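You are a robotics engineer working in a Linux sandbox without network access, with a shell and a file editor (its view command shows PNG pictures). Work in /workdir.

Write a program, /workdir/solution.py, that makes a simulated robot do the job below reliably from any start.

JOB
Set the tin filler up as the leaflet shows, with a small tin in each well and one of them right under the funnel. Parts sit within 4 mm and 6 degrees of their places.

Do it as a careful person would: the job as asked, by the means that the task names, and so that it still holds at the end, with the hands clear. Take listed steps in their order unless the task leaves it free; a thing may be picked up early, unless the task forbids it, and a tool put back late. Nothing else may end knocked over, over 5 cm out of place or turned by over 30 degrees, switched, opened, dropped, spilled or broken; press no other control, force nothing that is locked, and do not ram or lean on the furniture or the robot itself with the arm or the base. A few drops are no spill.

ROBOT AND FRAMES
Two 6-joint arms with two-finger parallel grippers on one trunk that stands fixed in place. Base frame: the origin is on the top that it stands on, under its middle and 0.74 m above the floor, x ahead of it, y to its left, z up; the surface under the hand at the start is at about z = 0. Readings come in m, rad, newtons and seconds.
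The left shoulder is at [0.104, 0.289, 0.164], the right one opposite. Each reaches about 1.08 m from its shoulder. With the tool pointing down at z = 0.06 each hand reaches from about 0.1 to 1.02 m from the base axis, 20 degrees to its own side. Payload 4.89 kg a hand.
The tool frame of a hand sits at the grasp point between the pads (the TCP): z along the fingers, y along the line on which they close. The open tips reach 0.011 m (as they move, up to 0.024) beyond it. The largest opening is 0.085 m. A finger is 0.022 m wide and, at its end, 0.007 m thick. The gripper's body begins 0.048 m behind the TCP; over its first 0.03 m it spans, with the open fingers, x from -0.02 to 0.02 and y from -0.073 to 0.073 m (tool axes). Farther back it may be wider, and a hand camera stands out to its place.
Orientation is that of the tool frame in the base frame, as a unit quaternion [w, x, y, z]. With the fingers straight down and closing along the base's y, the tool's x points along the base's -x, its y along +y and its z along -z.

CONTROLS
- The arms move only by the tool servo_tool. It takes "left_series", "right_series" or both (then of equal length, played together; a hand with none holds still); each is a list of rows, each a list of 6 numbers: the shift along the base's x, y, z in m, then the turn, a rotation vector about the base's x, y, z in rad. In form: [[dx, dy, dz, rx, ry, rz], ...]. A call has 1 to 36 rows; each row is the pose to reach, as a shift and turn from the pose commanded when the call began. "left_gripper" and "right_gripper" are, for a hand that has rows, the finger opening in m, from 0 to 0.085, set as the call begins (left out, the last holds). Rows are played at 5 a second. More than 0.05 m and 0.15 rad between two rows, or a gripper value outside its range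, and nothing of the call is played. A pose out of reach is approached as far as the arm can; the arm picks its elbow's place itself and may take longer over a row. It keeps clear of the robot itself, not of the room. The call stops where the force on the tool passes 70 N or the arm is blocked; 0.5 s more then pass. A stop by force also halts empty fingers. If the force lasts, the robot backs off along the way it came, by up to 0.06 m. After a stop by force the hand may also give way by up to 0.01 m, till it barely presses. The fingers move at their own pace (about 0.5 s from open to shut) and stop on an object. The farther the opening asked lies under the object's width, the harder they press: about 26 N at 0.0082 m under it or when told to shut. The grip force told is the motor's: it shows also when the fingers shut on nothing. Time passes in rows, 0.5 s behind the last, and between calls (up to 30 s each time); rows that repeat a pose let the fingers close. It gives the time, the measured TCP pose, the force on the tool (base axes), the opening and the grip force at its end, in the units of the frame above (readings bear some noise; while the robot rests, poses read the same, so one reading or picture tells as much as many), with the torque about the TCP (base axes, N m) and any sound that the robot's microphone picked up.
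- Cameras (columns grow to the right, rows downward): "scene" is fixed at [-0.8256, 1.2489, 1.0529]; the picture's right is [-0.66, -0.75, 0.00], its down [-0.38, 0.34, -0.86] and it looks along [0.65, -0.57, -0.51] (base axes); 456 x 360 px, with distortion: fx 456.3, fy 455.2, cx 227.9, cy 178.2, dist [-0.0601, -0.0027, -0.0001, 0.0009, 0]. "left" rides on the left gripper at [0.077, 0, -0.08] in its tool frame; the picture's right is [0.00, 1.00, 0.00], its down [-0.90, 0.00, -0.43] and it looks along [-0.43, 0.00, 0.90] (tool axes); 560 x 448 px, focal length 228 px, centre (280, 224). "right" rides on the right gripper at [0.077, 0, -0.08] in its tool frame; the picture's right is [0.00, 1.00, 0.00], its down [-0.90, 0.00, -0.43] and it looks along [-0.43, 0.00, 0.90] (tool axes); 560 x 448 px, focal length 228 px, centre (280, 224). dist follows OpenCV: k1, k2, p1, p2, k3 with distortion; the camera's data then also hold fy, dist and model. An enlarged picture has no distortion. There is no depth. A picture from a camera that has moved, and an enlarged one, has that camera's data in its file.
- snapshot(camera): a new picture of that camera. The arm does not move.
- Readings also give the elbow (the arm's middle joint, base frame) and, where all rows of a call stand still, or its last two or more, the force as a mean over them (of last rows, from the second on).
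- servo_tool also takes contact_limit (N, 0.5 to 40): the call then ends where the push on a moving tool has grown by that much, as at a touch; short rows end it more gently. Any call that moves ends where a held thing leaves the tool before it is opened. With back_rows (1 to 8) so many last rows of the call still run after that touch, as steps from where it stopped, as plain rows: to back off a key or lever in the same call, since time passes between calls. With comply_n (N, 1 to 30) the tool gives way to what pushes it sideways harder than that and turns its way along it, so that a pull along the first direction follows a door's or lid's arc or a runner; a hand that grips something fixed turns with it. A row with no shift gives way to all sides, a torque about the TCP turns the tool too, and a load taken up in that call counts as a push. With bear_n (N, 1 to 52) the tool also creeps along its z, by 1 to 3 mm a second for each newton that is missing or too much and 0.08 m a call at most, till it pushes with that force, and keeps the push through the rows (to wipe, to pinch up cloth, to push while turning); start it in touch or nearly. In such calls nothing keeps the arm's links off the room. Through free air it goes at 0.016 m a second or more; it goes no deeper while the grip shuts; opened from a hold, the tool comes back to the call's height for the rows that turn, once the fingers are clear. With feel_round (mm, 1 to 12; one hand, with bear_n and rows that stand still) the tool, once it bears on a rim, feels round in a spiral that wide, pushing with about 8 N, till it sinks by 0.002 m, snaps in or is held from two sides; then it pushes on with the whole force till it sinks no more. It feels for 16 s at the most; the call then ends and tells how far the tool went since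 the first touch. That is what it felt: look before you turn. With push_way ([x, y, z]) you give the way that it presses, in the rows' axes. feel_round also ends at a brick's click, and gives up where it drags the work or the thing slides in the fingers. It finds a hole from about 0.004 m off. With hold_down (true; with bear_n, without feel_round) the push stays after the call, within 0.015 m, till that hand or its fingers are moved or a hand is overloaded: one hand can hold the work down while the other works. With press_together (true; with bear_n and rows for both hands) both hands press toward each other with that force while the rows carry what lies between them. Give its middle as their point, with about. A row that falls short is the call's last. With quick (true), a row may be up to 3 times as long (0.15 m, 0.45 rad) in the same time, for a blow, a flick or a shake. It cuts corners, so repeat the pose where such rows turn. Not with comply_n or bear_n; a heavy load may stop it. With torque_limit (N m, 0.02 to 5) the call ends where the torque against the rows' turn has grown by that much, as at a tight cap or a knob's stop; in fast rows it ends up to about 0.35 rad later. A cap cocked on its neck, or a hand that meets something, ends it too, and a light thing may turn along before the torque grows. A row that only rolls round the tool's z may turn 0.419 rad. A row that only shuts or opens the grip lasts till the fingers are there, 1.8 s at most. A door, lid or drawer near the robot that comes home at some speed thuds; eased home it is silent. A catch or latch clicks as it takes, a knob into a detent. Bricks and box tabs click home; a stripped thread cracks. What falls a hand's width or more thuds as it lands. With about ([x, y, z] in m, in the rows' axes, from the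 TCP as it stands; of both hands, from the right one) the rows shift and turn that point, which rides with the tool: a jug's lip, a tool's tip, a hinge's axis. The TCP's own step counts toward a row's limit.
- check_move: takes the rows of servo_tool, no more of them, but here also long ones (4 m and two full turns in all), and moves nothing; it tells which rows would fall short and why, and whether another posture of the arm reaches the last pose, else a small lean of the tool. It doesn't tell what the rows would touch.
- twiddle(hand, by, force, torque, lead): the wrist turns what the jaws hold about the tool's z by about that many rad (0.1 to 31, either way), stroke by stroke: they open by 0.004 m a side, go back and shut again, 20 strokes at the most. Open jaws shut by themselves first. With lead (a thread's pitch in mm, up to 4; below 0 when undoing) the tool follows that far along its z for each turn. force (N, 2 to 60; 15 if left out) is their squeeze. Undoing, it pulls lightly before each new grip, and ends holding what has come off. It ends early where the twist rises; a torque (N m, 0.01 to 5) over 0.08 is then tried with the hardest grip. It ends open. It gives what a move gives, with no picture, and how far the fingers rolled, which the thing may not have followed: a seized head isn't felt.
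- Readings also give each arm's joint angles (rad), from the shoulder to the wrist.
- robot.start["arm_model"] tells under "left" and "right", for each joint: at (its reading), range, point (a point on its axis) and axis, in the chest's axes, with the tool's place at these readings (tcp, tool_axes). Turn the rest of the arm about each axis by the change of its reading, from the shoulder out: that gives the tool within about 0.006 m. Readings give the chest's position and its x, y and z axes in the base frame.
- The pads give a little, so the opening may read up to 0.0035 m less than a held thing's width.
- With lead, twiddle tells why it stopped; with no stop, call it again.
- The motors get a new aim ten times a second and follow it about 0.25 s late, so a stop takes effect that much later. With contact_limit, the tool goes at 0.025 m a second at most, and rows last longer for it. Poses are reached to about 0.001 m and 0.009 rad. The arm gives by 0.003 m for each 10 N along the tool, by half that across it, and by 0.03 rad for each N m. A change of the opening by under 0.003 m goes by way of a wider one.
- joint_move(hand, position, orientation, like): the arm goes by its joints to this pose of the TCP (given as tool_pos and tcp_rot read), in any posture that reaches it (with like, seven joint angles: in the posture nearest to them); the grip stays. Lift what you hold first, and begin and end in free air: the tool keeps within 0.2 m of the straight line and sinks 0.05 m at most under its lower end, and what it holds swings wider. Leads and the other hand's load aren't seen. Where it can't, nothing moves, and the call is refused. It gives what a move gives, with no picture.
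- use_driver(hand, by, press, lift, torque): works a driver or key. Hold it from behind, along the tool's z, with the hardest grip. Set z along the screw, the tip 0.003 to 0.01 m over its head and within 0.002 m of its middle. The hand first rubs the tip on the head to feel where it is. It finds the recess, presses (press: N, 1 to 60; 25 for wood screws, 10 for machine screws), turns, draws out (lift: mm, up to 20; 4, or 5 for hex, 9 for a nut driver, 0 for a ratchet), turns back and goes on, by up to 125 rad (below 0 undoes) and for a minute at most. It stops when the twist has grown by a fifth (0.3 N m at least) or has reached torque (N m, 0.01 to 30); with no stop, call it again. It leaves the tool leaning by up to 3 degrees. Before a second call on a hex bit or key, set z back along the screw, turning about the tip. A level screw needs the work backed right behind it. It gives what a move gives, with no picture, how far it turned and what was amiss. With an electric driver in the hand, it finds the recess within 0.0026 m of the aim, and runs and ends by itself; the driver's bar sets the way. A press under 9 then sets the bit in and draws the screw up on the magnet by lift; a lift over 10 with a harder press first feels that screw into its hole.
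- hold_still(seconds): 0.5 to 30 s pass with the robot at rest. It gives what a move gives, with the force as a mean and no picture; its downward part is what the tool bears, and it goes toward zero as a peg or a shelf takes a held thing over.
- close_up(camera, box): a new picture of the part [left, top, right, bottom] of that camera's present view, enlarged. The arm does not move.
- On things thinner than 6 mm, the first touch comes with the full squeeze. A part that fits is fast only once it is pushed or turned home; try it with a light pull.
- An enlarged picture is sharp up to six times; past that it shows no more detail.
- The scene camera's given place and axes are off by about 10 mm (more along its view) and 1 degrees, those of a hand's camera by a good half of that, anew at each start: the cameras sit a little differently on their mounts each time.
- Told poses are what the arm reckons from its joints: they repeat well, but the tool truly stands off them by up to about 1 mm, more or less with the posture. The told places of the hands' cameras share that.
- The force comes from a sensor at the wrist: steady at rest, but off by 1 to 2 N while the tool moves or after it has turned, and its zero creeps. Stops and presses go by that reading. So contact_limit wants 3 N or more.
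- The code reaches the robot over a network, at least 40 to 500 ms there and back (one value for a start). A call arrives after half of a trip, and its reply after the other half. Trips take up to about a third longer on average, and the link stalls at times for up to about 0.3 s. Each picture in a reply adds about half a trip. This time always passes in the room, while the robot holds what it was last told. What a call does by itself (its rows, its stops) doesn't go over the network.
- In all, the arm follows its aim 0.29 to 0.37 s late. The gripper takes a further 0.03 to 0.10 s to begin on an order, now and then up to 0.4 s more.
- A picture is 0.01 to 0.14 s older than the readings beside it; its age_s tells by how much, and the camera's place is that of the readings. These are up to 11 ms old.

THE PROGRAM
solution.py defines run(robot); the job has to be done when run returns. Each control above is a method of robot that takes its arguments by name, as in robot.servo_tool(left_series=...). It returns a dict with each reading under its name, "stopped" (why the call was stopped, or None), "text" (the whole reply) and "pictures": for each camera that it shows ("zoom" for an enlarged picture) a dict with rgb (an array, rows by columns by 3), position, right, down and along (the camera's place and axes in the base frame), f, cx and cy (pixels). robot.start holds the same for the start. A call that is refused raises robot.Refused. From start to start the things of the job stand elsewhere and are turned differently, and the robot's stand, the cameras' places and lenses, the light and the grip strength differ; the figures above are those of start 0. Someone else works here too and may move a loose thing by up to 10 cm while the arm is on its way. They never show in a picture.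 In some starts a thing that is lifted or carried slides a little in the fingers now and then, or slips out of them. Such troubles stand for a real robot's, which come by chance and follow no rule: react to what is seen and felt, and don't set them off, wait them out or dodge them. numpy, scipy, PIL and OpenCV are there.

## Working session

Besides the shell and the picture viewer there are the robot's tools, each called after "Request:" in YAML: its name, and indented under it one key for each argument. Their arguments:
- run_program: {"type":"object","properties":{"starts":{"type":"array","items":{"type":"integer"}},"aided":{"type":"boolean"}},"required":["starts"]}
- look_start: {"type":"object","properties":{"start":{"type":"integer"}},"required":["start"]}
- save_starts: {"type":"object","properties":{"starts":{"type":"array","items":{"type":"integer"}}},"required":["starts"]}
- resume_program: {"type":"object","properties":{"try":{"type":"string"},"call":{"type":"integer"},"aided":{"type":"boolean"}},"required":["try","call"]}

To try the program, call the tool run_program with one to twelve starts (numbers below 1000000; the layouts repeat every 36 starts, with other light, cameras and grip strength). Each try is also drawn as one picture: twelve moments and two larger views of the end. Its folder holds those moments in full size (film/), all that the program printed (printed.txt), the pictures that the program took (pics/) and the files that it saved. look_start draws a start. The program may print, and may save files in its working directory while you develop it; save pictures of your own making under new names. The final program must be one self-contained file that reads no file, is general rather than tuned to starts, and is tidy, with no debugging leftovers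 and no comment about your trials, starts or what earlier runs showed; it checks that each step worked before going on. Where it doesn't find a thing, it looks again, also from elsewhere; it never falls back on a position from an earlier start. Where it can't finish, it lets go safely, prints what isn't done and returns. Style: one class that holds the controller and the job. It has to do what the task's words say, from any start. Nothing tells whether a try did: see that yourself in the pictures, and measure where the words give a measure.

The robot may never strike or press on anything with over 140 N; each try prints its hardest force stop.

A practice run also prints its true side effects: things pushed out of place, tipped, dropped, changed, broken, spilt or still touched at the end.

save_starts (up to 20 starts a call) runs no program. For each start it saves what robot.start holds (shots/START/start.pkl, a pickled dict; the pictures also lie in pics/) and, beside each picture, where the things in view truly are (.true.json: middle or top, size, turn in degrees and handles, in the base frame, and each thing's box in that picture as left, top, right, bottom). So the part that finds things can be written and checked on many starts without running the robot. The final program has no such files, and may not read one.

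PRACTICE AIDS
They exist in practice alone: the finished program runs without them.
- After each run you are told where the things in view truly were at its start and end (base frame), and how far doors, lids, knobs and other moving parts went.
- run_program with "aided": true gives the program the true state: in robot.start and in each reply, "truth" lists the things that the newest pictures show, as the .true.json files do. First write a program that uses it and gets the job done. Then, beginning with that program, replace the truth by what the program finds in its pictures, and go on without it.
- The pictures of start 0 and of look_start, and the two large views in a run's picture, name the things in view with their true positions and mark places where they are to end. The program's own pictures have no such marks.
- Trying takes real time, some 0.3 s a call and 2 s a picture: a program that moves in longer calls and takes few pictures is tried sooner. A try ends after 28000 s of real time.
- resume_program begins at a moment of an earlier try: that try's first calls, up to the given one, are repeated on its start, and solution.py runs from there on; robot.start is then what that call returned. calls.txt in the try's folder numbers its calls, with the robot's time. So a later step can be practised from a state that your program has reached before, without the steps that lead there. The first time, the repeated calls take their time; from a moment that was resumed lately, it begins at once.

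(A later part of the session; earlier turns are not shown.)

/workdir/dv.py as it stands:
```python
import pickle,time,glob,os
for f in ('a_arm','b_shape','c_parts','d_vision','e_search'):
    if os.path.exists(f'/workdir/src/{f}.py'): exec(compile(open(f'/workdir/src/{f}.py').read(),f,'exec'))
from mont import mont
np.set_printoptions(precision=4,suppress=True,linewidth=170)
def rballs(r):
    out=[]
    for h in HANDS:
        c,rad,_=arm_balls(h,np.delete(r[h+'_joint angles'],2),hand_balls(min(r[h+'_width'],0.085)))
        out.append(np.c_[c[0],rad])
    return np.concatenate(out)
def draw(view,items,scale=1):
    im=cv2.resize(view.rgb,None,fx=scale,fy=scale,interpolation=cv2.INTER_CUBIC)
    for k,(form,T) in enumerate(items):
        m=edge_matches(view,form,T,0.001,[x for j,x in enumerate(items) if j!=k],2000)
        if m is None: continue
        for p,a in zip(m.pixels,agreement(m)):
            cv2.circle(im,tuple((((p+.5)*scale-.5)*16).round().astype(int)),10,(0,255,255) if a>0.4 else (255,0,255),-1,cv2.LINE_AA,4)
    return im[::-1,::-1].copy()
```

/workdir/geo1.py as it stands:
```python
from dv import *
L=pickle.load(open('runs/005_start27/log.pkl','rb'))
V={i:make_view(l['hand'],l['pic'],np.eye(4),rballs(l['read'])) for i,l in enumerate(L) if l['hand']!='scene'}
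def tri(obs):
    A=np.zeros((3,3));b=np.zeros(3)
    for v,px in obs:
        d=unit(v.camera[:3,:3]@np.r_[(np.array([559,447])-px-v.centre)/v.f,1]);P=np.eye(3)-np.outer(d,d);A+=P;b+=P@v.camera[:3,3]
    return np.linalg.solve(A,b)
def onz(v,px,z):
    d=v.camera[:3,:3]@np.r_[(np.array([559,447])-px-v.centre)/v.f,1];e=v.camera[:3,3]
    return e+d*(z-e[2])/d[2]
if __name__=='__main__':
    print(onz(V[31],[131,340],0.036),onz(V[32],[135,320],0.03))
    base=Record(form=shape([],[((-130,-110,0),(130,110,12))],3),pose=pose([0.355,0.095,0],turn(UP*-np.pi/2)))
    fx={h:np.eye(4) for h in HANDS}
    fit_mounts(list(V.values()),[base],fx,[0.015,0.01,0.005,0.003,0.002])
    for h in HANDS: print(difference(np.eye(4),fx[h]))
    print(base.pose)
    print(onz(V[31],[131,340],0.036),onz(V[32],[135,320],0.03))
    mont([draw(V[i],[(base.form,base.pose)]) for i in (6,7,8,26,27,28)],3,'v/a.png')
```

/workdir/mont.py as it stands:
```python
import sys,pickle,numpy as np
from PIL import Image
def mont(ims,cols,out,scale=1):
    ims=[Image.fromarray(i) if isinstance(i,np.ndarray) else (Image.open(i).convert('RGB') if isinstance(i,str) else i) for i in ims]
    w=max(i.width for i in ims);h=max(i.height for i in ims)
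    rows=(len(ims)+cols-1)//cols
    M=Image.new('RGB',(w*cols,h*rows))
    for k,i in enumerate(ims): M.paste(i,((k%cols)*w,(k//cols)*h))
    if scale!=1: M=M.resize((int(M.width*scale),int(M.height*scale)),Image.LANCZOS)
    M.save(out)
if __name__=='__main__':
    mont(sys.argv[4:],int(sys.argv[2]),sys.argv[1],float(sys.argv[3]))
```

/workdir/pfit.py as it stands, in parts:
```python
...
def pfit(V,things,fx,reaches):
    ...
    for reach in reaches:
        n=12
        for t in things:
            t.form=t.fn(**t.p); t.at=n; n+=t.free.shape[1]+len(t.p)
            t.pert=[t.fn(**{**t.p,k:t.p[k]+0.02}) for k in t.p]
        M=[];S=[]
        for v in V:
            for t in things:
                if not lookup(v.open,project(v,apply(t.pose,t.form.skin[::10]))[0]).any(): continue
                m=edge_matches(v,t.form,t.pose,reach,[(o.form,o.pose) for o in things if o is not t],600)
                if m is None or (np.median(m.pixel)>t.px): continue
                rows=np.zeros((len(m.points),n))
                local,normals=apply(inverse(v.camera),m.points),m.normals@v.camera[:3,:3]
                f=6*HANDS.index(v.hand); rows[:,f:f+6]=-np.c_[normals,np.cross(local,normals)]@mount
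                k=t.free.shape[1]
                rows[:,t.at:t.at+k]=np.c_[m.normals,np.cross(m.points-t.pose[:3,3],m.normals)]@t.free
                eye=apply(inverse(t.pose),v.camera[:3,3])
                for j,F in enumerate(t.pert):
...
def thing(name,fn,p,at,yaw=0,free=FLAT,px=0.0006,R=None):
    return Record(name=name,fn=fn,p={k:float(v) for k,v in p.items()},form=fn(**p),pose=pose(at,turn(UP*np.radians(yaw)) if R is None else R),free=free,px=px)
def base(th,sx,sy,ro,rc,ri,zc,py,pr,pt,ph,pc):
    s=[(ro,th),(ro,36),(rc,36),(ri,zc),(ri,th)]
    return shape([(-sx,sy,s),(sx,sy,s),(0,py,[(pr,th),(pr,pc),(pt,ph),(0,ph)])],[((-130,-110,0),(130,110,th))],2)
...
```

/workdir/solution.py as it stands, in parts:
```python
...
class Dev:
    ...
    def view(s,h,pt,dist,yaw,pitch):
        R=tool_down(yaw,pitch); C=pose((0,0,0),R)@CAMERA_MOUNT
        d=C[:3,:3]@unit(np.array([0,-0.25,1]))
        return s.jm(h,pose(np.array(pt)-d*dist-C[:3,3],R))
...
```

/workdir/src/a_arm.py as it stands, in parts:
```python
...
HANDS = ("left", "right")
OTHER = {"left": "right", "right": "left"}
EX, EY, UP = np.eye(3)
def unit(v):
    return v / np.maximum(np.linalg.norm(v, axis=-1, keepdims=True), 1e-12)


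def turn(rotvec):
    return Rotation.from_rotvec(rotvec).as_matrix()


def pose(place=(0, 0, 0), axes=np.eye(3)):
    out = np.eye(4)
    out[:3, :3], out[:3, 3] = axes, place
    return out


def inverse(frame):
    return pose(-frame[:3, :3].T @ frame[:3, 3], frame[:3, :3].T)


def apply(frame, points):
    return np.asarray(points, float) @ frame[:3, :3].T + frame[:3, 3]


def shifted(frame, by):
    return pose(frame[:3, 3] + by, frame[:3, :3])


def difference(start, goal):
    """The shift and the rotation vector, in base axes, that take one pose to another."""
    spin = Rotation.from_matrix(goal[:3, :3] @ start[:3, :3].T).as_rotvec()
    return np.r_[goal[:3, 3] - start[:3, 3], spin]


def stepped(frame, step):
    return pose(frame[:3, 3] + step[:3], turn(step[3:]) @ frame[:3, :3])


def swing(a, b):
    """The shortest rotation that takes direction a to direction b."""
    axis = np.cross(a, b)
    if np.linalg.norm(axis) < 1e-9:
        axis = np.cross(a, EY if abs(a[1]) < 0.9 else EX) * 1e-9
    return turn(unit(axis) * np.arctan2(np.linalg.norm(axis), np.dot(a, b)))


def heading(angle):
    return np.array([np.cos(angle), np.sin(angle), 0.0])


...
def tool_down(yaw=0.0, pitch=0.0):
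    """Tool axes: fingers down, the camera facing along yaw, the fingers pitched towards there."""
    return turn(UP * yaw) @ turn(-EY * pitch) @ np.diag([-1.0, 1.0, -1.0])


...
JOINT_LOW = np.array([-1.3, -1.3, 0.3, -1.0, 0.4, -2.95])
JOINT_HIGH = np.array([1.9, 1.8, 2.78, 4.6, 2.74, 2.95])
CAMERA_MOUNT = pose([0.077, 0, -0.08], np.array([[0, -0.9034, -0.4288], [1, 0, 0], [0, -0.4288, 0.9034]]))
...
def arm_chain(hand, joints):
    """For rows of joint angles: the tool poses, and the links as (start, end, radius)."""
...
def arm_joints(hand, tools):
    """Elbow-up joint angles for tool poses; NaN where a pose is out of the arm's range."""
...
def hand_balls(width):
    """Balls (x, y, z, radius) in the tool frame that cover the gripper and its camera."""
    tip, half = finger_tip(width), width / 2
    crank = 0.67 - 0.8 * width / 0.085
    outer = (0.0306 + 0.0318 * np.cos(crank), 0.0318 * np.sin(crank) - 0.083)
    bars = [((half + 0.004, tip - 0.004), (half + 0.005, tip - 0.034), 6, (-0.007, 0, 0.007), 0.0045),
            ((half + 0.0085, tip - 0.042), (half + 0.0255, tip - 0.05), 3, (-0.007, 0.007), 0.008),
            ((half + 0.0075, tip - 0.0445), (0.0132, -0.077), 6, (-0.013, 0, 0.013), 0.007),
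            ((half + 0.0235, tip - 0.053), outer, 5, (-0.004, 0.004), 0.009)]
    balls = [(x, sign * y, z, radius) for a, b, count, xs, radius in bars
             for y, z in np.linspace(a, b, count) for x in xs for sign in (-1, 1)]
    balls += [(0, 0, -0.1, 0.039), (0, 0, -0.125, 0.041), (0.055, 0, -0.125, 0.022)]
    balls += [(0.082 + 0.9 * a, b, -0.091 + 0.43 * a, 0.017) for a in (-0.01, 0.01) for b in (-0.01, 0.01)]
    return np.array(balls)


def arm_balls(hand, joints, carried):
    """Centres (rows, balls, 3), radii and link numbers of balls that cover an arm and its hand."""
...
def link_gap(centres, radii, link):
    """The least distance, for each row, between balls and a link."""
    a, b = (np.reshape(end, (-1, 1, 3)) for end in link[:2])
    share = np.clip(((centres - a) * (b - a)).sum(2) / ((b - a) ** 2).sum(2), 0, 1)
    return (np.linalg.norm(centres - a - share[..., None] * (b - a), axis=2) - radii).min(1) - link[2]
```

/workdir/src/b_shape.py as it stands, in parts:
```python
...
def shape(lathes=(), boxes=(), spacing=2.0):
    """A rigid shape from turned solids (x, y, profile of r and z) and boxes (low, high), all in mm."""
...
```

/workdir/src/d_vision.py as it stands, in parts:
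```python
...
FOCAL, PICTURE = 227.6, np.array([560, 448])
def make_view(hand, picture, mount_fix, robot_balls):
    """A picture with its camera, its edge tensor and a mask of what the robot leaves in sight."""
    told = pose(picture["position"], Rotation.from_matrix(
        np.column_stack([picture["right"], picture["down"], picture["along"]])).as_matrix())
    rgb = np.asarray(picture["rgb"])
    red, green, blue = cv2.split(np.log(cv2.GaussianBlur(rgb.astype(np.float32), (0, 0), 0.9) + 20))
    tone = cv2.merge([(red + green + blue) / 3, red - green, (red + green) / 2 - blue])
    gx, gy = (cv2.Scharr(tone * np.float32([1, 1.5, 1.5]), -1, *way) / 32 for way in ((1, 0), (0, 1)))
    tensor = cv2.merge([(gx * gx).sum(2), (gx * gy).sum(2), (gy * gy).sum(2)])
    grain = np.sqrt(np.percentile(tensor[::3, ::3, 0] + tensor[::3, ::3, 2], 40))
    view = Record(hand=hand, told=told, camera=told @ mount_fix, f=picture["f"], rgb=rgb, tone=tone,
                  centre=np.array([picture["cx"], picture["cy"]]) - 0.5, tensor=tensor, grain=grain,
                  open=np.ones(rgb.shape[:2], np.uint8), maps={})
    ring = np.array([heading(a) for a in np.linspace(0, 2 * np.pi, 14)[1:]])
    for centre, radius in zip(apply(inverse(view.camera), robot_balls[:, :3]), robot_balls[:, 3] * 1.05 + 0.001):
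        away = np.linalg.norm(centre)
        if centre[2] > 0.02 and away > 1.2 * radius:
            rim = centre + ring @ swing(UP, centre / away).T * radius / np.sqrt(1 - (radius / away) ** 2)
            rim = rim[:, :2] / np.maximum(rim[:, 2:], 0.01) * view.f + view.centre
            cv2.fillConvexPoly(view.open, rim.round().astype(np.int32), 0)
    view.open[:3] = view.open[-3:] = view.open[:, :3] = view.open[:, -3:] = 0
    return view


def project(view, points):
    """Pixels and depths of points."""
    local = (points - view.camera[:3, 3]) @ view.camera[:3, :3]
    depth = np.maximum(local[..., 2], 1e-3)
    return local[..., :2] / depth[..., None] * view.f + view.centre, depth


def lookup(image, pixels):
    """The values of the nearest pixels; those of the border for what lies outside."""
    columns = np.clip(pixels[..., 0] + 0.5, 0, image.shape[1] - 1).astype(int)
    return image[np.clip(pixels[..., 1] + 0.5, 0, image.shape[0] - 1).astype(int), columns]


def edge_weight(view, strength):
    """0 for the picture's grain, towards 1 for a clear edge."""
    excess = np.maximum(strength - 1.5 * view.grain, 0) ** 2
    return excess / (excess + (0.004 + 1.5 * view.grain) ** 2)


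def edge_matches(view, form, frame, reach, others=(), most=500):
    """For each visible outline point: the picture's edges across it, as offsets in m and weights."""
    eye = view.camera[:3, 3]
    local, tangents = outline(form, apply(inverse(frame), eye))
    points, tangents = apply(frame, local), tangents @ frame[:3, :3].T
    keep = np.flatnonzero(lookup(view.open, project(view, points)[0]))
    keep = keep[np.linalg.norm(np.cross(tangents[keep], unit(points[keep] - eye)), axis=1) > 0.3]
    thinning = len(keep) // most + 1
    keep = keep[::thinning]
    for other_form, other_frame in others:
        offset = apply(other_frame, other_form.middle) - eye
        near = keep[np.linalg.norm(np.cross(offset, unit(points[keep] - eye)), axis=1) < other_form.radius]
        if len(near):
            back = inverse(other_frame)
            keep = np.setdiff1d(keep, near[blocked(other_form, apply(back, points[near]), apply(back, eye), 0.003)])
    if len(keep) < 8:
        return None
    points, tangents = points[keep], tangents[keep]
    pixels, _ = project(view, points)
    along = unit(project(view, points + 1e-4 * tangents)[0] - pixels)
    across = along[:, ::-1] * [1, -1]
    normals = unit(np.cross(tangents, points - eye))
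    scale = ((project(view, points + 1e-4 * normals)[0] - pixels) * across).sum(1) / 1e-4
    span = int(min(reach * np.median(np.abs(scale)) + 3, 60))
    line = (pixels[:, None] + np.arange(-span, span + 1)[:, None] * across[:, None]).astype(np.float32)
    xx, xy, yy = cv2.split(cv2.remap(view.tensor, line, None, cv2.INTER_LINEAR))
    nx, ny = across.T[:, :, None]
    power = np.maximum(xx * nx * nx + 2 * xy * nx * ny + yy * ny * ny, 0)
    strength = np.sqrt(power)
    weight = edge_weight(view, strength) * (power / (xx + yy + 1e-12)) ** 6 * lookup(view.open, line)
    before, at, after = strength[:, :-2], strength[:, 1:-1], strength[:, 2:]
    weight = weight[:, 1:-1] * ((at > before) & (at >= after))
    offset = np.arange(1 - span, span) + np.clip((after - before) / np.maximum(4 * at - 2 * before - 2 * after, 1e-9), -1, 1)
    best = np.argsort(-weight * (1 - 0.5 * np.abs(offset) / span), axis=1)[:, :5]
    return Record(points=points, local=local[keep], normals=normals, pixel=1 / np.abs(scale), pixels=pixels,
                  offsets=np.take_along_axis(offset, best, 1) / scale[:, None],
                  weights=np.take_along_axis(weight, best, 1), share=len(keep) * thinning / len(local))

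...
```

View /workdir/v/a.png

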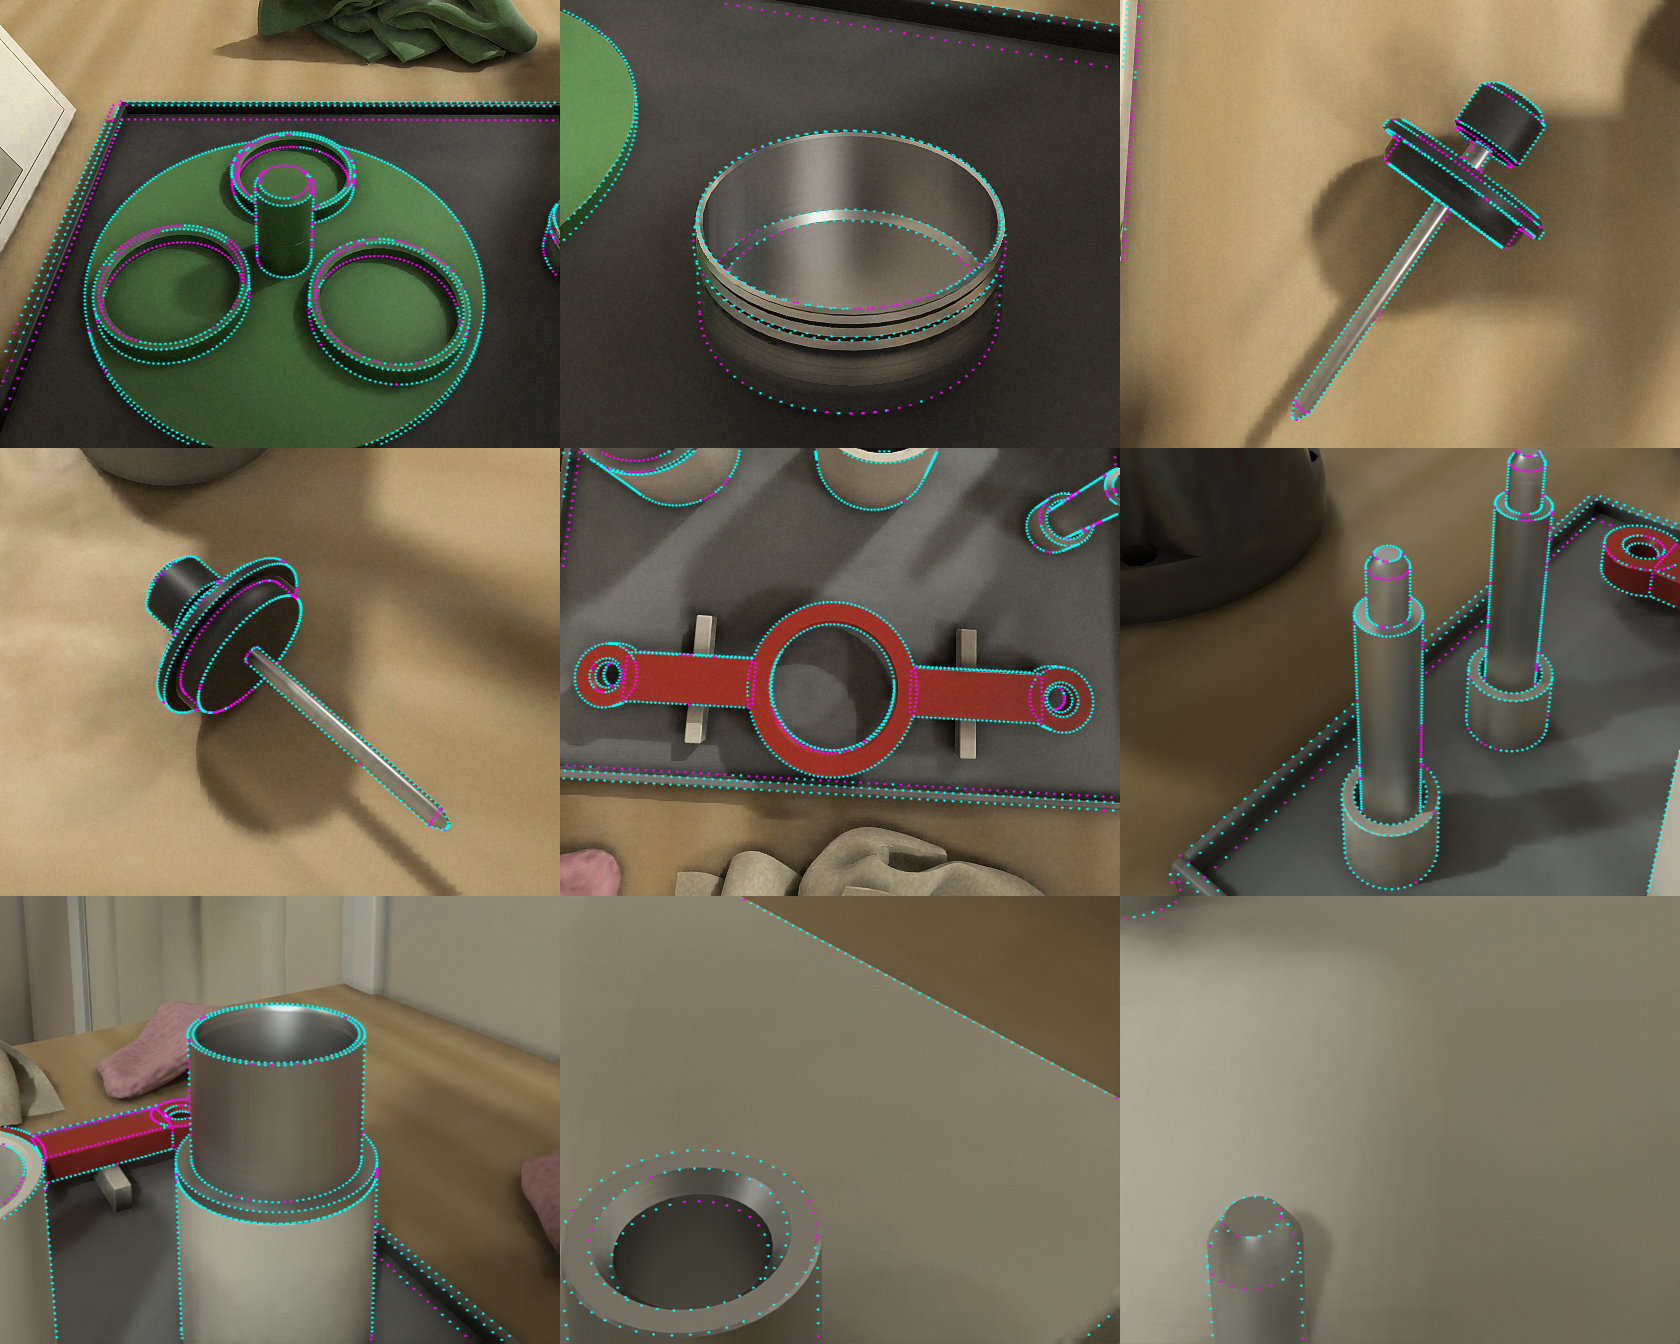

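```bash
cd /workdir; cat > geo3.py <<'E'
from geo1 import *
fx=pickle.load(open('fx27.pkl','rb'))
V={i:make_view(l['hand'],l['pic'],fx[l['hand']],rballs(l['read'])) for i,l in enumerate(L) if l['hand']!='scene'}
def ony(v,px,n=EY,p0=np.zeros(3)):
    d=v.camera[:3,:3]@np.r_[(np.array([559,447])-px-v.centre)/v.f,1];e=v.camera[:3,3]
    return e+d*((p0-e)@n)/(d@n)
for px in ([380,5],[360,120],[341,222],[335,250],[333,265]): print(ony(V[4],px))
for px in ([311,265],[358,270],[333,280]): print(onz(V[4],px,0))
print('table back edge',onz(V[4],[420,255],0),onz(V[4],[260,222],0))
T=arm_chain('left',np.delete(L[0]['read']['left_joint angles'],2))[0][0]
for px in ([133,197],[150,237],[198,213],[180,173],[245,157],[245,175],[416,171],[416,240],[380,240],[247,205],[380,205]): print(px,apply(inverse(T),ony(V[0],px,T[:3,1],T[:3,3])))
print('leaflet',onz(V[8],[277,85],0.0),onz(V[8],[550,85],0.0))
ims=[]
for i in (0,1,2):
    im=V[i].rgb.copy(); im[V[i].open==0]=im[V[i].open==0]//2+np.uint8([0,60,100]); ims.append(im[::-1,::-1].copy())
i=3;im=V[i].rgb.copy(); im[V[i].open==0]=im[V[i].open==0]//2+np.uint8([0,60,100]); ims.append(im[::-1,::-1].copy())
mont(ims,4,'v/a.png',0.75)
print(L[2]['read']['left_width'])
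E
python3 geo3.py
```

```text
[-0.0556  0.      0.4253]
[-0.0447  0.      0.2787]
[-0.0202  0.      0.0923]
[-0.0053  0.      0.0318]
[-0.0068  0.     -0.0101]
[ 0.0292 -0.0372  0.    ]
[-0.0063  0.0529  0.    ]
[0.0481 0.0185 0.    ]
table back edge [-0.1283  0.1598  0.    ] [-0.0669 -0.2389  0.    ]
[133, 197] [ 0.0987 -0.     -0.1021]
[150, 237] [ 0.0894  0.     -0.0798]
[198, 213] [ 0.0628  0.     -0.0932]
[180, 173] [ 0.0727  0.     -0.1154]
[245, 157] [ 0.0368  0.     -0.1244]
[245, 175] [ 0.0368  0.     -0.1144]
[416, 171] [-0.0578  0.     -0.1169]
[416, 240] [-0.0582  0.     -0.0784]
[380, 240] [-0.0382  0.     -0.0784]
[247, 205] [ 0.0356  0.     -0.0978]
[380, 205] [-0.038   0.     -0.0979]
leaflet [0.5462 0.1044 0.    ] [ 0.546  -0.1717  0.    ]
0.0196
```

View /workdir/v/a.png

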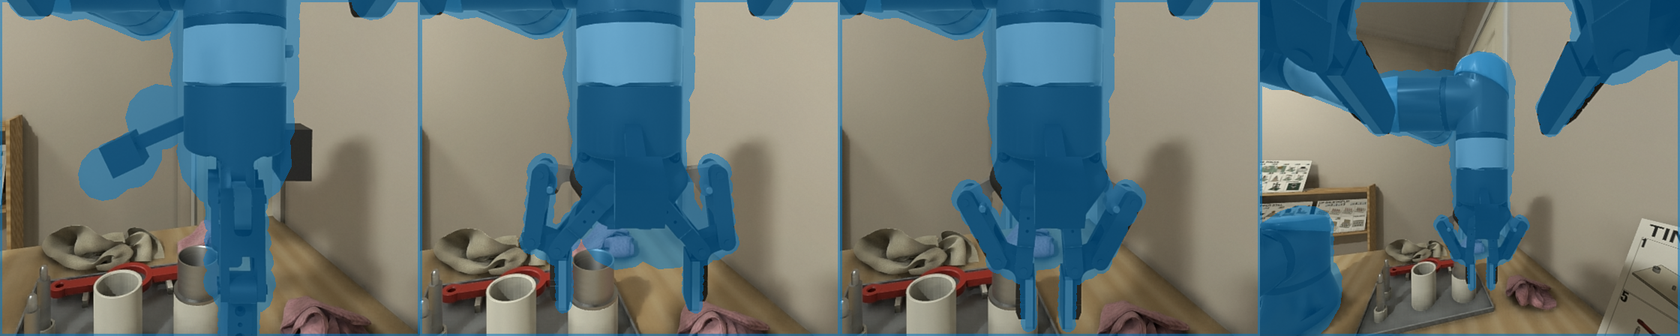

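```bash
cd /workdir; python3 - <<'E'
import re
p='src/a_arm.py';s=open(p).read()
s=s.replace("""            ((half + 0.0085, tip - 0.042)""","""            ((half + 0.007, tip - 0.013), (half + 0.01, tip - 0.034), 4, (-0.005, 0.005), 0.005),
            ((half + 0.0085, tip - 0.042)""")
s=s.replace("""outer, 5, (-0.004, 0.004), 0.009)]""","""outer, 5, (-0.004, 0.004), 0.009),
            ((0.033, -0.083), outer, 3, (0,), 0.012)]""")
s=s.replace("""(0.055, 0, -0.125, 0.022)]""","""(0.053, 0, -0.114, 0.018)]
    balls += [(-0.047, y, z, 0.017) for y in (-0.012, 0.012) for z in (-0.089, -0.108)]""")
s=s.replace("(0.082 + 0.9 * a, b, -0.091 + 0.43 * a, 0.017) for a in (-0.01, 0.01)","(0.081 + 0.9 * a, b, -0.096 + 0.43 * a, 0.018) for a in (-0.008, 0.008)")
open(p,'w').write(s)
p='src/d_vision.py';s=open(p).read()
a=s.index("    view = Record(hand=hand");b=s.index("def project")
s=s[:a]+'''    view = Record(hand=hand, told=told, f=picture["f"], centre=np.array([picture["cx"], picture["cy"]]) - 0.5,
                  rgb=rgb, tone=tone, tensor=tensor, grain=grain, robot_balls=robot_balls, maps={})
    mount_view(view, mount_fix)
    return view


def mount_view(view, mount_fix):
    """Sets a view's camera, and for each pixel the depth up to which the robot leaves it in sight."""
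    view.camera = view.told @ mount_fix
    view.sight = np.full(view.tone.shape[:2], 9, np.float32)
    centres, radii = apply(inverse(view.camera), view.robot_balls[:, :3]), view.robot_balls[:, 3] * 1.05 + 0.001
    ring = np.array([heading(a) for a in np.linspace(0, 2 * np.pi, 14)[1:]])
    for index in np.argsort(-centres[:, 2]):
        centre, radius = centres[index], radii[index]
        away = np.linalg.norm(centre)
        if centre[2] > 0.02 and away > 1.2 * radius:
            rim = centre + ring @ swing(UP, centre / away).T * radius / np.sqrt(1 - (radius / away) ** 2)
            rim = rim[:, :2] / np.maximum(rim[:, 2:], 0.01) * view.f + view.centre
            cv2.fillConvexPoly(view.sight, rim.round().astype(np.int32), max(centre[2] - radius, 0))
    view.sight[:3] = view.sight[-3:] = view.sight[:, :3] = view.sight[:, -3:] = 0


'''+s[b:]
s=s.replace('"""A picture with its camera, its edge tensor and a mask of what the robot leaves in sight."""','"""A picture with its camera, its tones (brightness, red-green, yellow-blue) and its edge tensor."""')
s=s.replace('''def edge_weight(''','''def in_sight(view, points):
    pixels, depth = project(view, points)
    return lookup(view.sight, pixels) > depth


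def edge_weight(''')
s=s.replace("np.flatnonzero(lookup(view.open, project(view, points)[0]))","np.flatnonzero(in_sight(view, points))")
s=s.replace("    pixels, _ = project(view, points)\n    along","    pixels, depth = project(view, points)\n    along")
s=s.replace("* lookup(view.open, line)","* (lookup(view.sight, line) > depth[:, None])")
s=s.replace('''    eye = view.camera[:3, 3]
    local, tangents''','''    if not in_sight(view, apply(frame, form.skin[::7])).any():
        return None
    eye = view.camera[:3, 3]
    local, tangents''')
open(p,'w').write(s)
s=open('pfit.py').read().replace("                if not lookup(v.open,project(v,apply(t.pose,t.form.skin[::10]))[0]).any(): continue\n","");open('pfit.py','w').write(s)
E
cat > src/c_parts.py <<'E'

# ---------------------------------------------------------------- the kit, in mm

SOCKET = [(13.3, 12), (13.3, 36), (10.3, 36), (8.3, 33.3), (8.3, 12)]
WELL = [(31, 4), (31, 12), (28.8, 12), (27, 9.5), (27, 4)]
EYELET = [(5.6, 0), (14.3, 0), (14.3, 12), (7.6, 12), (5.6, 9.6), (5.6, 0)]
TRAY = [((-120, -150, 0), (120, 150, 5)), ((-120, -150, 5), (120, -146, 11.5)), ((-120, 146, 5), (120, 150, 11.5)),
        ((-120, -150, 5), (-116, 150, 11.5)), ((116, -150, 5), (120, 150, 11.5))]
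TRAY_TUBES = [(x, y, [(outer, 5), (outer, top), (inner, top), (inner, 5)]) for x, y, outer, inner, top in
              [(50, 90, 33, 28, 65), (50, -15, 30, 25.5, 89.5), (75, -110, 13, 9.8, 27), (15, -110, 13, 9.8, 27)]]
FORMS = {
    "base": shape([(-105, 50, SOCKET), (105, 50, SOCKET), (0, 0, [(5, 12), (5, 29.5), (3, 33), (0, 33)])],
                  [((-130, -92, 0), (130, 128, 12))]),
    "turntable": shape([(0, 0, [(0, 0), (85, 0), (85, 4), (12, 4), (12, 44), (10, 46), (0, 46)])]
                       + [(*50 * heading(a)[:2], WELL) for a in np.radians([90, 210, 330])], spacing=3),
    "tin": shape([(0, 0, [(0, 0), (26, 0), (26, 20), (25, 20), (25, 2.5), (23.5, 1), (0, 1)])]),
    "post": shape([(0, 0, [(0, 0), (6, 0), (8, 3), (8, 84), (5, 84), (5, 97.5), (3, 101), (0, 101)])], spacing=1),
    "bridge": shape([(0, 0, [(28.7, 0), (38.9, 0), (38.9, 12), (31.5, 12), (28.7, 9), (28.7, 0)]),
                     (105, 0, EYELET), (-105, 0, EYELET)],
                    [((37, -11, 0), (96, 11, 12)), ((-96, -11, 0), (-37, 11, 12))]),
    "funnel": shape([(0, 0, [(0, 0), (5, 0), (5, 18), (28, 58), (33, 58), (33, 62), (28, 62), (28, 105),
                             (26.3, 105), (25, 58), (0, 15)])]),
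    "plunger": shape([(0, 0, [(0, 0), (1, 0), (3, 4), (3, 75), (22.4, 75), (24.5, 78), (24.5, 83), (28.8, 83),
                              (28.8, 86.3), (26.5, 88), (3, 88), (3, 96.5), (11, 96.5), (12, 98), (12, 112),
                              (8.6, 115), (0, 115)])], spacing=1.5),
    "grey tray": shape(TRAY_TUBES, TRAY + [((-98, y - 4, 5), (-42, y + 4, 17)) for y in (-58, 58)], spacing=4),
    "black tray": shape(boxes=TRAY, spacing=4),
    "leaflet": shape(boxes=[((0, -210, -2), (297, 210, 0))], spacing=4),
}
LEAFLET_SLOPE = turn(-EY * np.radians(62.5))

E
cat > src/f_control.py <<'E'

# ---------------------------------------------------------------- the controller and the job

MAST = [((0, 0, -0.01), (0, 0, 0.02), 0.055), ((0, 0, 0.07), (-0.12, 0, 0.08), 0.045),
        ((-0.02, 0, 0.09), (-0.115, 0, 1.0), 0.035), ((-0.1, 0, 0.92), (0, 0, 1.1), 0.08)]
ROOM_LOW, ROOM_HIGH = np.array([-0.48, -0.95, 0.0]), np.array([0.7, 0.92, 1.1])
PARKED = [np.array([pan, -0.9, 1.5, 0.6, np.pi / 2, 0.0]) for pan in (0.0, 0.5, -0.5, 1.0, -0.9, 1.5, -1.25)]
PATCHES = [np.array([x, y, 0.02]) for x in (0.15, 0.42) for y in (-0.28, 0.04, 0.36)]
STATIONS = [(0.41, 0.36, 0.0), (0.4, 0.26, 2.6), (0.28, 0.04, 1.57), (0.26, -0.24, -1.3)]


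class Setback(Exception):
    """A step did not work and may be tried again."""


class TinFiller:
    def __init__(self, robot):
        self.robot = robot
        self.now = robot.start
        self.fixes = {hand: np.eye(4) for hand in HANDS}
        self.held = {hand: None for hand in HANDS}
        self.things = {}
        self.clutter = 0.13
        self.random = np.random.default_rng(1)

    # ------------------------------------------------------------ readings

    def tool(self, hand):
        return pose(self.now[hand + "_tool_pos"], Rotation.from_quat(np.roll(self.now[hand + "_tcp_rot"], -1)).as_matrix())

    def joints(self, hand):
        exact = arm_joints(hand, self.tool(hand))[0]
        return np.delete(self.now[hand + "_joint angles"], 2) if np.isnan(exact).any() else exact

    def width(self, hand):
        return float(np.clip(self.now[hand + "_width"], 0, 0.085))

    def carried(self, hand):
        """Balls in the tool frame that cover the hand and what it holds."""
        hold = self.held[hand]
        balls = hand_balls(self.width(hand))
        return np.r_[balls, load_balls(hold.thing.form, hold.grip)] if hold else balls

    def robot_balls(self, hand):
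        centres, radii, _ = arm_balls(hand, self.joints(hand), hand_balls(self.width(hand)))
        return np.c_[centres[0], radii]

    # ------------------------------------------------------------ keeping clear

    def surroundings(self, hand, leave_out=(), other_arm=True):
        """What an arm has to keep clear of: points on the things, and links of the robot."""
        leave_out = [*leave_out, self.held[hand] and self.held[hand].thing]
        points = [apply(thing.pose, thing.form.skin) for thing in self.things.values()
                  if not any(thing is other for other in leave_out)]
        if "leaflet" not in self.things:
            points += [apply(pose([0.485, y, 0], LEAFLET_SLOPE), FORMS["leaflet"].skin[::5]) for y in (-0.33, 0)]
        other = OTHER[hand]
        links = arm_chain(other, self.joints(other))[1]
        wrist = apply(self.tool(other), [[0, 0.04, -0.06], [0, -0.04, -0.06], [0.08, 0, -0.1], [-0.03, 0, -0.1],
                                         [0, 0.04, -0.005], [0, -0.04, -0.005]])
        links = links + [(a, b, 0.04) for a, b in wrist.reshape(3, 2, 3)] if other_arm else links[:2]
        return Record(tree=cKDTree(np.concatenate(points), balanced_tree=False), links=links + MAST)

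    def slack(self, hand, joints, carried, around, close=False):
        """For each row of joint angles, the least room beyond the safety margins (below 0: too near)."""
        centres, radii, owners = arm_balls(hand, joints, carried)
        margins = np.where(owners <= 3, 0.003, 0.012)
        if close:
            margins = np.where(owners < 9, margins, np.where(radii < 0.0055, 0.0, np.where(radii < 0.01, 0.002, 0.005)))
        gaps = np.full(centres.shape[:2], 0.05)
        for group in (radii < 0.02, (radii >= 0.02) & (owners >= 2)):
            low = group & (centres[..., 2] - radii < 0.3)
            gaps[low] = (around.tree.query(centres[low], distance_upper_bound=radii[group].max() + 0.025)[0]
                         - np.broadcast_to(radii + margins, low.shape)[low])
        floor = np.where(owners <= 3, -1, margins + 0.001 if close else self.clutter)
        gaps = np.minimum(gaps, centres[..., 2] - radii - floor)
        gaps = np.minimum(gaps, np.minimum(centres - ROOM_LOW, ROOM_HIGH - centres)[..., :2].min(2) - radii)
        least = np.minimum(gaps.min(1), 0.05)
        coarse = (owners >= 2) & ((radii > 0.0075) | (np.arange(len(radii)) % 5 == 0))
        own_links = arm_chain(hand, joints)[1][:6]
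        for links, movers in ((around.links, coarse), (own_links, coarse & (owners >= 8))):
            for link in links:
                least = np.minimum(least, link_gap(centres[:, movers], radii[movers], link) - (0.01 if close else 0.02))
        return least

    def route(self, hand, goal):
        """Joint angles along a clear way to the goal, or None."""
        start, carried, around = self.joints(hand), self.carried(hand), self.surroundings(hand)
        ends = self.slack(hand, [start, goal], carried, around)

        def leg(a, b):
            return np.linspace(a, b, int(np.abs((b - a) * [1, 1, 0.8, 0.5, 0.5, 0.25]).sum() / 0.03) + 2)

        def clear(a, b):
            rows = leg(a, b)
            near_end = [np.minimum(0, least - 0.002 + 0.02 * np.abs(rows - end).sum(1))
                        for end, least in zip((start, goal), ends)]
            wanted = np.minimum(*near_end)
            return all((self.slack(hand, rows[pick], carried, around) >= wanted[pick]).all()
                       for pick in (slice(None, None, 6), slice(None)))

        def raised(joints, height):
            tool = arm_chain(hand, joints)[0][0]
            return arm_joints(hand, shifted(tool, UP * max(height - tool[2, 3], 0)))[0]

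        def detours():
            yield []
            for height in (0.22, 0.3, 0.38, 0.46):
                yield [raised(start, height), raised(goal, height)]
            for attempt in range(150):
                middle = start + (goal - start) * self.random.random(6)
                middle = np.clip(middle + self.random.normal(size=6) * (0.1 + attempt / 300), JOINT_LOW, JOINT_HIGH)
                height = self.random.uniform(0.1, 0.45)
                yield [raised(start, height), middle, raised(goal, height)]

        for stops in detours():
            stops = [start, *(stop for stop in stops if not np.isnan(stop).any()), goal]
            if all(clear(a, b) for a, b in zip(stops, stops[1:])):
                return np.concatenate([leg(a, b) for a, b in zip(stops, stops[1:])])
        return None

    def arm_gap(self, hand, joints, carried, other_joints):
        """The least distance between an arm in any of these postures and the other arm."""
        centres, radii, owners = arm_balls(hand, joints, carried)
        others, other_radii, _ = arm_balls(OTHER[hand], other_joints, self.carried(OTHER[hand]))
        gaps = np.linalg.norm(centres[:, owners >= 2, None] - others[0], axis=3)
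        return (gaps - radii[owners >= 2, None] - other_radii).min()

    def parkings(self, hand, joints, carried):
        """Folded postures of the other arm that leave room for these postures, the best first."""
        other = OTHER[hand]
        around, bare, now = self.surroundings(other, other_arm=False), self.carried(other), self.joints(other)
        found = []
        for parked in PARKED:
            gap = self.arm_gap(hand, joints, carried, parked)
            sweep = np.linspace(np.r_[now[0], parked[1:]], parked, 12)[1:]
            if gap > 0.02 and self.slack(other, sweep, bare, around).min() >= 0:
                found.append((0.01 * abs(parked[0] - now[0]) - min(gap, 0.08), parked))
        return [parked for _, parked in sorted(found, key=lambda entry: entry[0])]

    def make_way(self, hand, joints, carried, always=False):
        """Folds the other arm away if it is near these postures."""
        other = OTHER[hand]
        if not always and self.arm_gap(hand, joints, carried, self.joints(other)) > 0.07:
            return
        for parked in self.parkings(hand, joints, carried):
            way = self.route(other, parked)
            if way is not None:
                return self.follow(other, arm_chain(other, way)[0])
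        if self.arm_gap(hand, joints, carried, self.joints(other)) < 0.02:
            raise Setback(f"the {other} arm cannot make way")

    # ------------------------------------------------------------ moving

    def servo(self, hand, rows, **options):
        try:
            self.now = self.robot.servo_tool(**{hand + "_series": np.asarray(rows).tolist()}, **options)
        except self.robot.Refused as refusal:
            raise Setback(f"a move was refused: {refusal}") from None
        if self.held[hand]:
            self.held[hand].thing.pose = self.tool(hand) @ self.held[hand].grip
        return self.now["stopped"]

    def follow(self, hand, tools, pace=1.0):
        """Takes the tool along closely spaced poses, starting and ending softly."""
        tools = list(tools)
        while tools:
            start, rows, lengths = self.tool(hand), [np.zeros(6)], [0.0]
            while tools and lengths[-1] < 28 and np.linalg.norm(rows[-1][3:]) < 2.7:
                rows.append(difference(start, tools.pop(0)))
                move = rows[-1] - rows[-2]
                lengths.append(lengths[-1] + max(np.linalg.norm(move[:3]) / 0.045, np.linalg.norm(move[3:]) / 0.14) / pace)
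            count = int(lengths[-1]) + 3
            speeds = np.minimum(np.minimum(np.arange(count) + 1, count - np.arange(count)), 3)
            marks = np.cumsum(speeds) / speeds.sum() * lengths[-1]
            stopped = self.servo(hand, np.transpose([np.interp(marks, lengths, column) for column in np.transpose(rows)]))
            if stopped:
                raise Setback(stopped)

    def travel(self, hand, tool):
        """Takes the tool to a pose through free air."""
        goal = arm_joints(hand, tool)[0]
        if np.isnan(goal).any():
            raise Setback(f"a pose is out of the {hand} arm's reach")
        self.make_way(hand, [goal], self.carried(hand))
        way = self.route(hand, goal)
        if way is None and not self.held[OTHER[hand]]:
            self.make_way(hand, [goal], self.carried(hand), always=True)
            way = self.route(hand, goal)
        if way is None:
            raise Setback(f"the {hand} arm finds no clear way")
        self.follow(hand, arm_chain(hand, way)[0], 0.7 if self.held[hand] else 1.0)

    # ------------------------------------------------------------ looking

    def look(self, hand, point=None, radius=None):
        """A view from a hand's camera: the whole picture, or one enlarged around a point."""
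        if point is None:
            picture = self.robot.snapshot(camera=hand)["pictures"][hand]
        else:
            local = apply(inverse(self.tool(hand) @ CAMERA_MOUNT @ self.fixes[hand]), point)
            half = PICTURE / 2 * np.clip(radius / max(local[2], 0.01) * FOCAL / 224, 1 / 6, 1)
            middle = np.clip(local[:2] / max(local[2], 0.01) * FOCAL + PICTURE / 2, half, PICTURE - half)
            box = np.r_[middle - half, middle + half].round().astype(int).tolist()
            picture = self.robot.close_up(camera=hand, box=box)["pictures"]["zoom"]
        return make_view(hand, picture, self.fixes[hand], np.concatenate([self.robot_balls(h) for h in HANDS]))

    def survey(self):
        """Wide and enlarged views of the whole table from several places, with both hands."""
        wide, close = [], []
        for hand, side in zip(HANDS, (1, -1)):
            other = OTHER[hand]
            way = self.route(other, PARKED[4 if other == "right" else 3])
            if way is not None:
                self.follow(other, arm_chain(other, way)[0])
            for x, y, yaw in STATIONS:
                axes = tool_down(-side * yaw)
                eye = np.array([x, side * y, 0.41])
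                self.travel(hand, pose(eye - axes @ CAMERA_MOUNT[:3, 3], axes))
                wide.append(self.look(hand))
                for patch in PATCHES:
                    if unit(eye - patch)[2] > 0.72 and 50 < project(wide[-1], patch)[0][1] < 300:
                        close.append(self.look(hand, patch, 0.19))
        return wide, close
E
cat > build.py <<'E'
import sys,glob
parts=[open(f).read() for f in sorted(glob.glob('/workdir/src/*.py'))]+[open(f).read() for f in sys.argv[1:]]
open('/workdir/solution.py','w').write(''.join(parts))
import py_compile; py_compile.compile('/workdir/solution.py',doraise=True)
E
cat > dev_survey.py <<'E'

import pickle,time
def run(robot):
    global make_view
    x=TinFiller(robot); log=[]; truth={}
    mv=make_view
    def rec(hand,picture,fix,balls):
        log.append(dict(hand=hand,pic=picture,balls=balls)); return mv(hand,picture,fix,balls)
    make_view=rec
    class R:
        Refused=robot.Refused
        def __getattr__(s,k):
            def f(**kw):
                o=getattr(robot,k)(**kw)
                for t in o.get('truth') or []: truth[(t['name'],*np.round(t['centre'],2))]={**t,'n':len(log)}
                return o
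            return f
    x.robot=R()
    try: x.survey()
    finally: pickle.dump(dict(log=log,truth=list(truth.values())),open('log.pkl','wb'))
    print(len(log),round(time.process_time()))
E
cat > fake.py <<'E'
# kinematic stand-in for dry runs of the planner
import pickle,sys,time
exec(open('solution.py').read())
class Fake:
    class Refused(Exception): pass
    def __init__(s,n): s.start=pickle.load(open(f'shots/{n}/start.pkl','rb')); s.now=dict(s.start); s.t=0; s.calls=0
    def servo_tool(s,**kw):
        h='left' if 'left_series' in kw else 'right'; rows=np.array(kw[h+'_series']); assert len(rows)<=36
        d=np.diff(np.r_[np.zeros((1,6)),rows],axis=0); assert np.linalg.norm(d[:,:3],axis=1).max()<0.05 and np.linalg.norm(d[:,3:],axis=1).max()<0.15
        T=pose(s.now[h+'_tool_pos'],Rotation.from_quat(np.roll(s.now[h+'_tcp_rot'],-1)).as_matrix()); T=stepped(T,rows[-1])
        s.now=dict(s.now); s.now[h+'_tool_pos']=T[:3,3]; s.now[h+'_tcp_rot']=np.roll(Rotation.from_matrix(T[:3,:3]).as_quat(),1); s.t+=len(rows)/5+0.5; s.calls+=1
        if h+'_gripper' in kw: s.now[h+'_width']=kw[h+'_gripper']
        return s.now
    def snapshot(s,camera,box=None):
        h=camera;T=pose(s.now[h+'_tool_pos'],Rotation.from_quat(np.roll(s.now[h+'_tcp_rot'],-1)).as_matrix())@CAMERA_MOUNT
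        p={**s.start['pictures'][h],'position':T[:3,3],'right':T[:3,0],'down':T[:3,1],'along':T[:3,2]}
        return {'pictures':{h:p,'zoom':p}}
    close_up=snapshot
if __name__=='__main__':
  for n in (0,5,6,7,8,10,28):
    r=Fake(n);x=TinFiller(r);t=time.time();w,c=x.survey();print(n,len(w),len(c),r.t,r.calls,time.time()-t)
E
python3 build.py dev_survey.py && python3 fake.py; python3 -c "
from mont import *
mont([pickle.load(open(f'shots/{s}/start.pkl','rb'))['pictures']['scene']['rgb'] for s in range(12,36)],6,'v/a.png',0.62)
"
```

```text
0 8 23 39.4 12 2.0753703117370605
5 8 23 39.4 12 2.0125410556793213
6 8 23 39.0 12 1.6507372856140137
7 8 23 39.4 12 1.7361383438110352
8 8 23 38.4 12 1.8728117942810059
10 8 23 39.0 12 1.7819373607635498
28 8 23 39.2 12 1.7641594409942627
```

View /workdir/v/a.png

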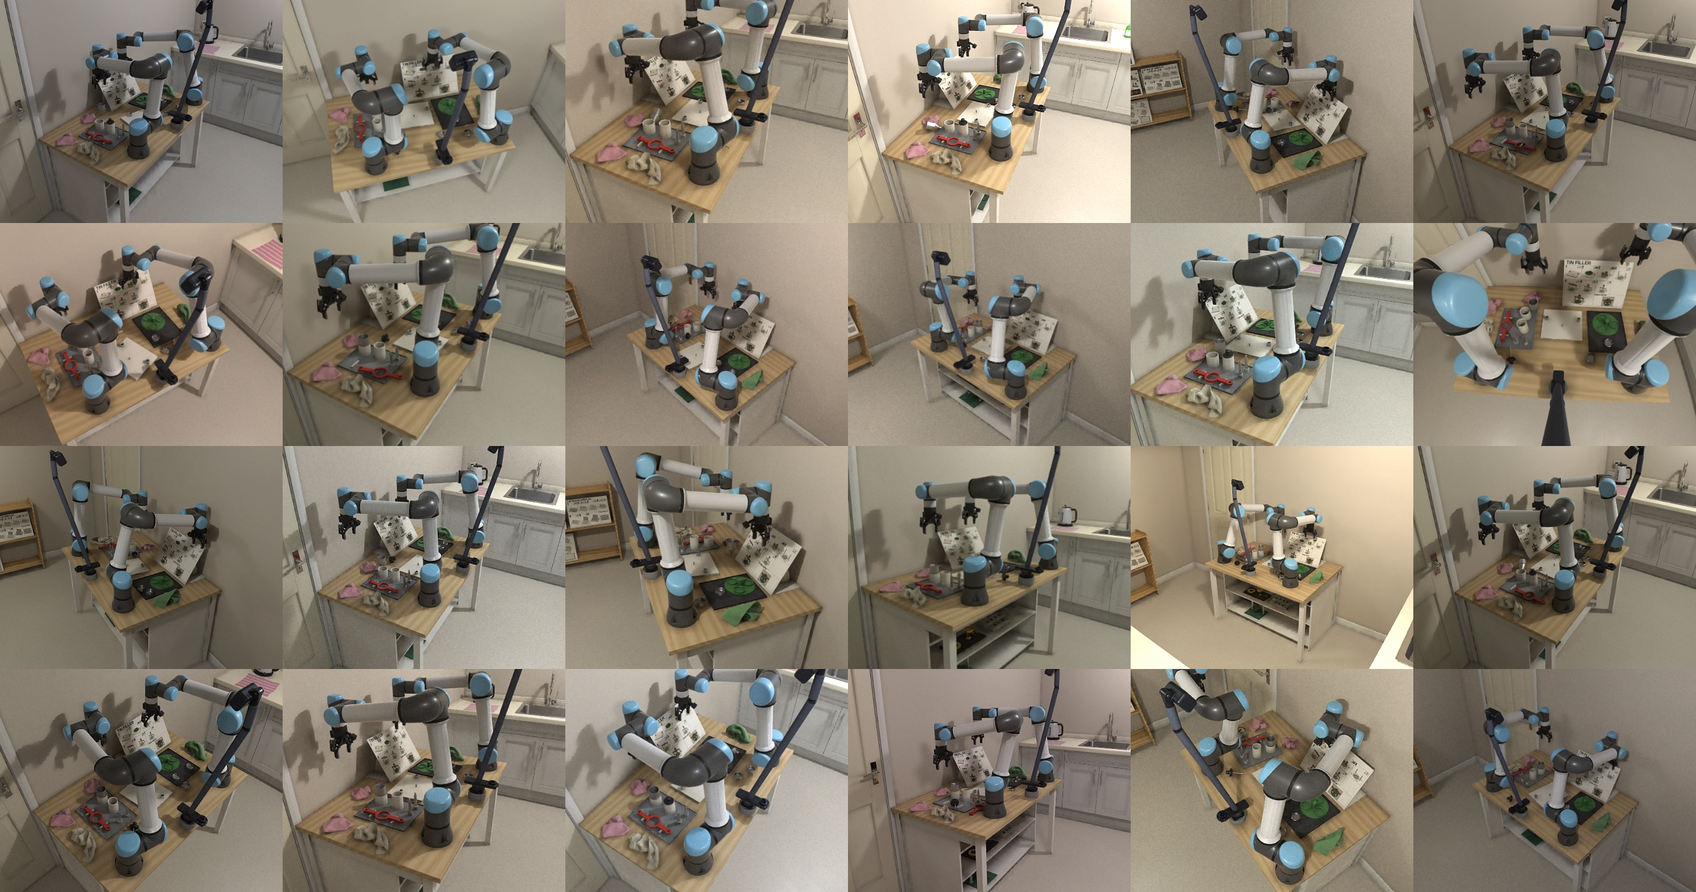

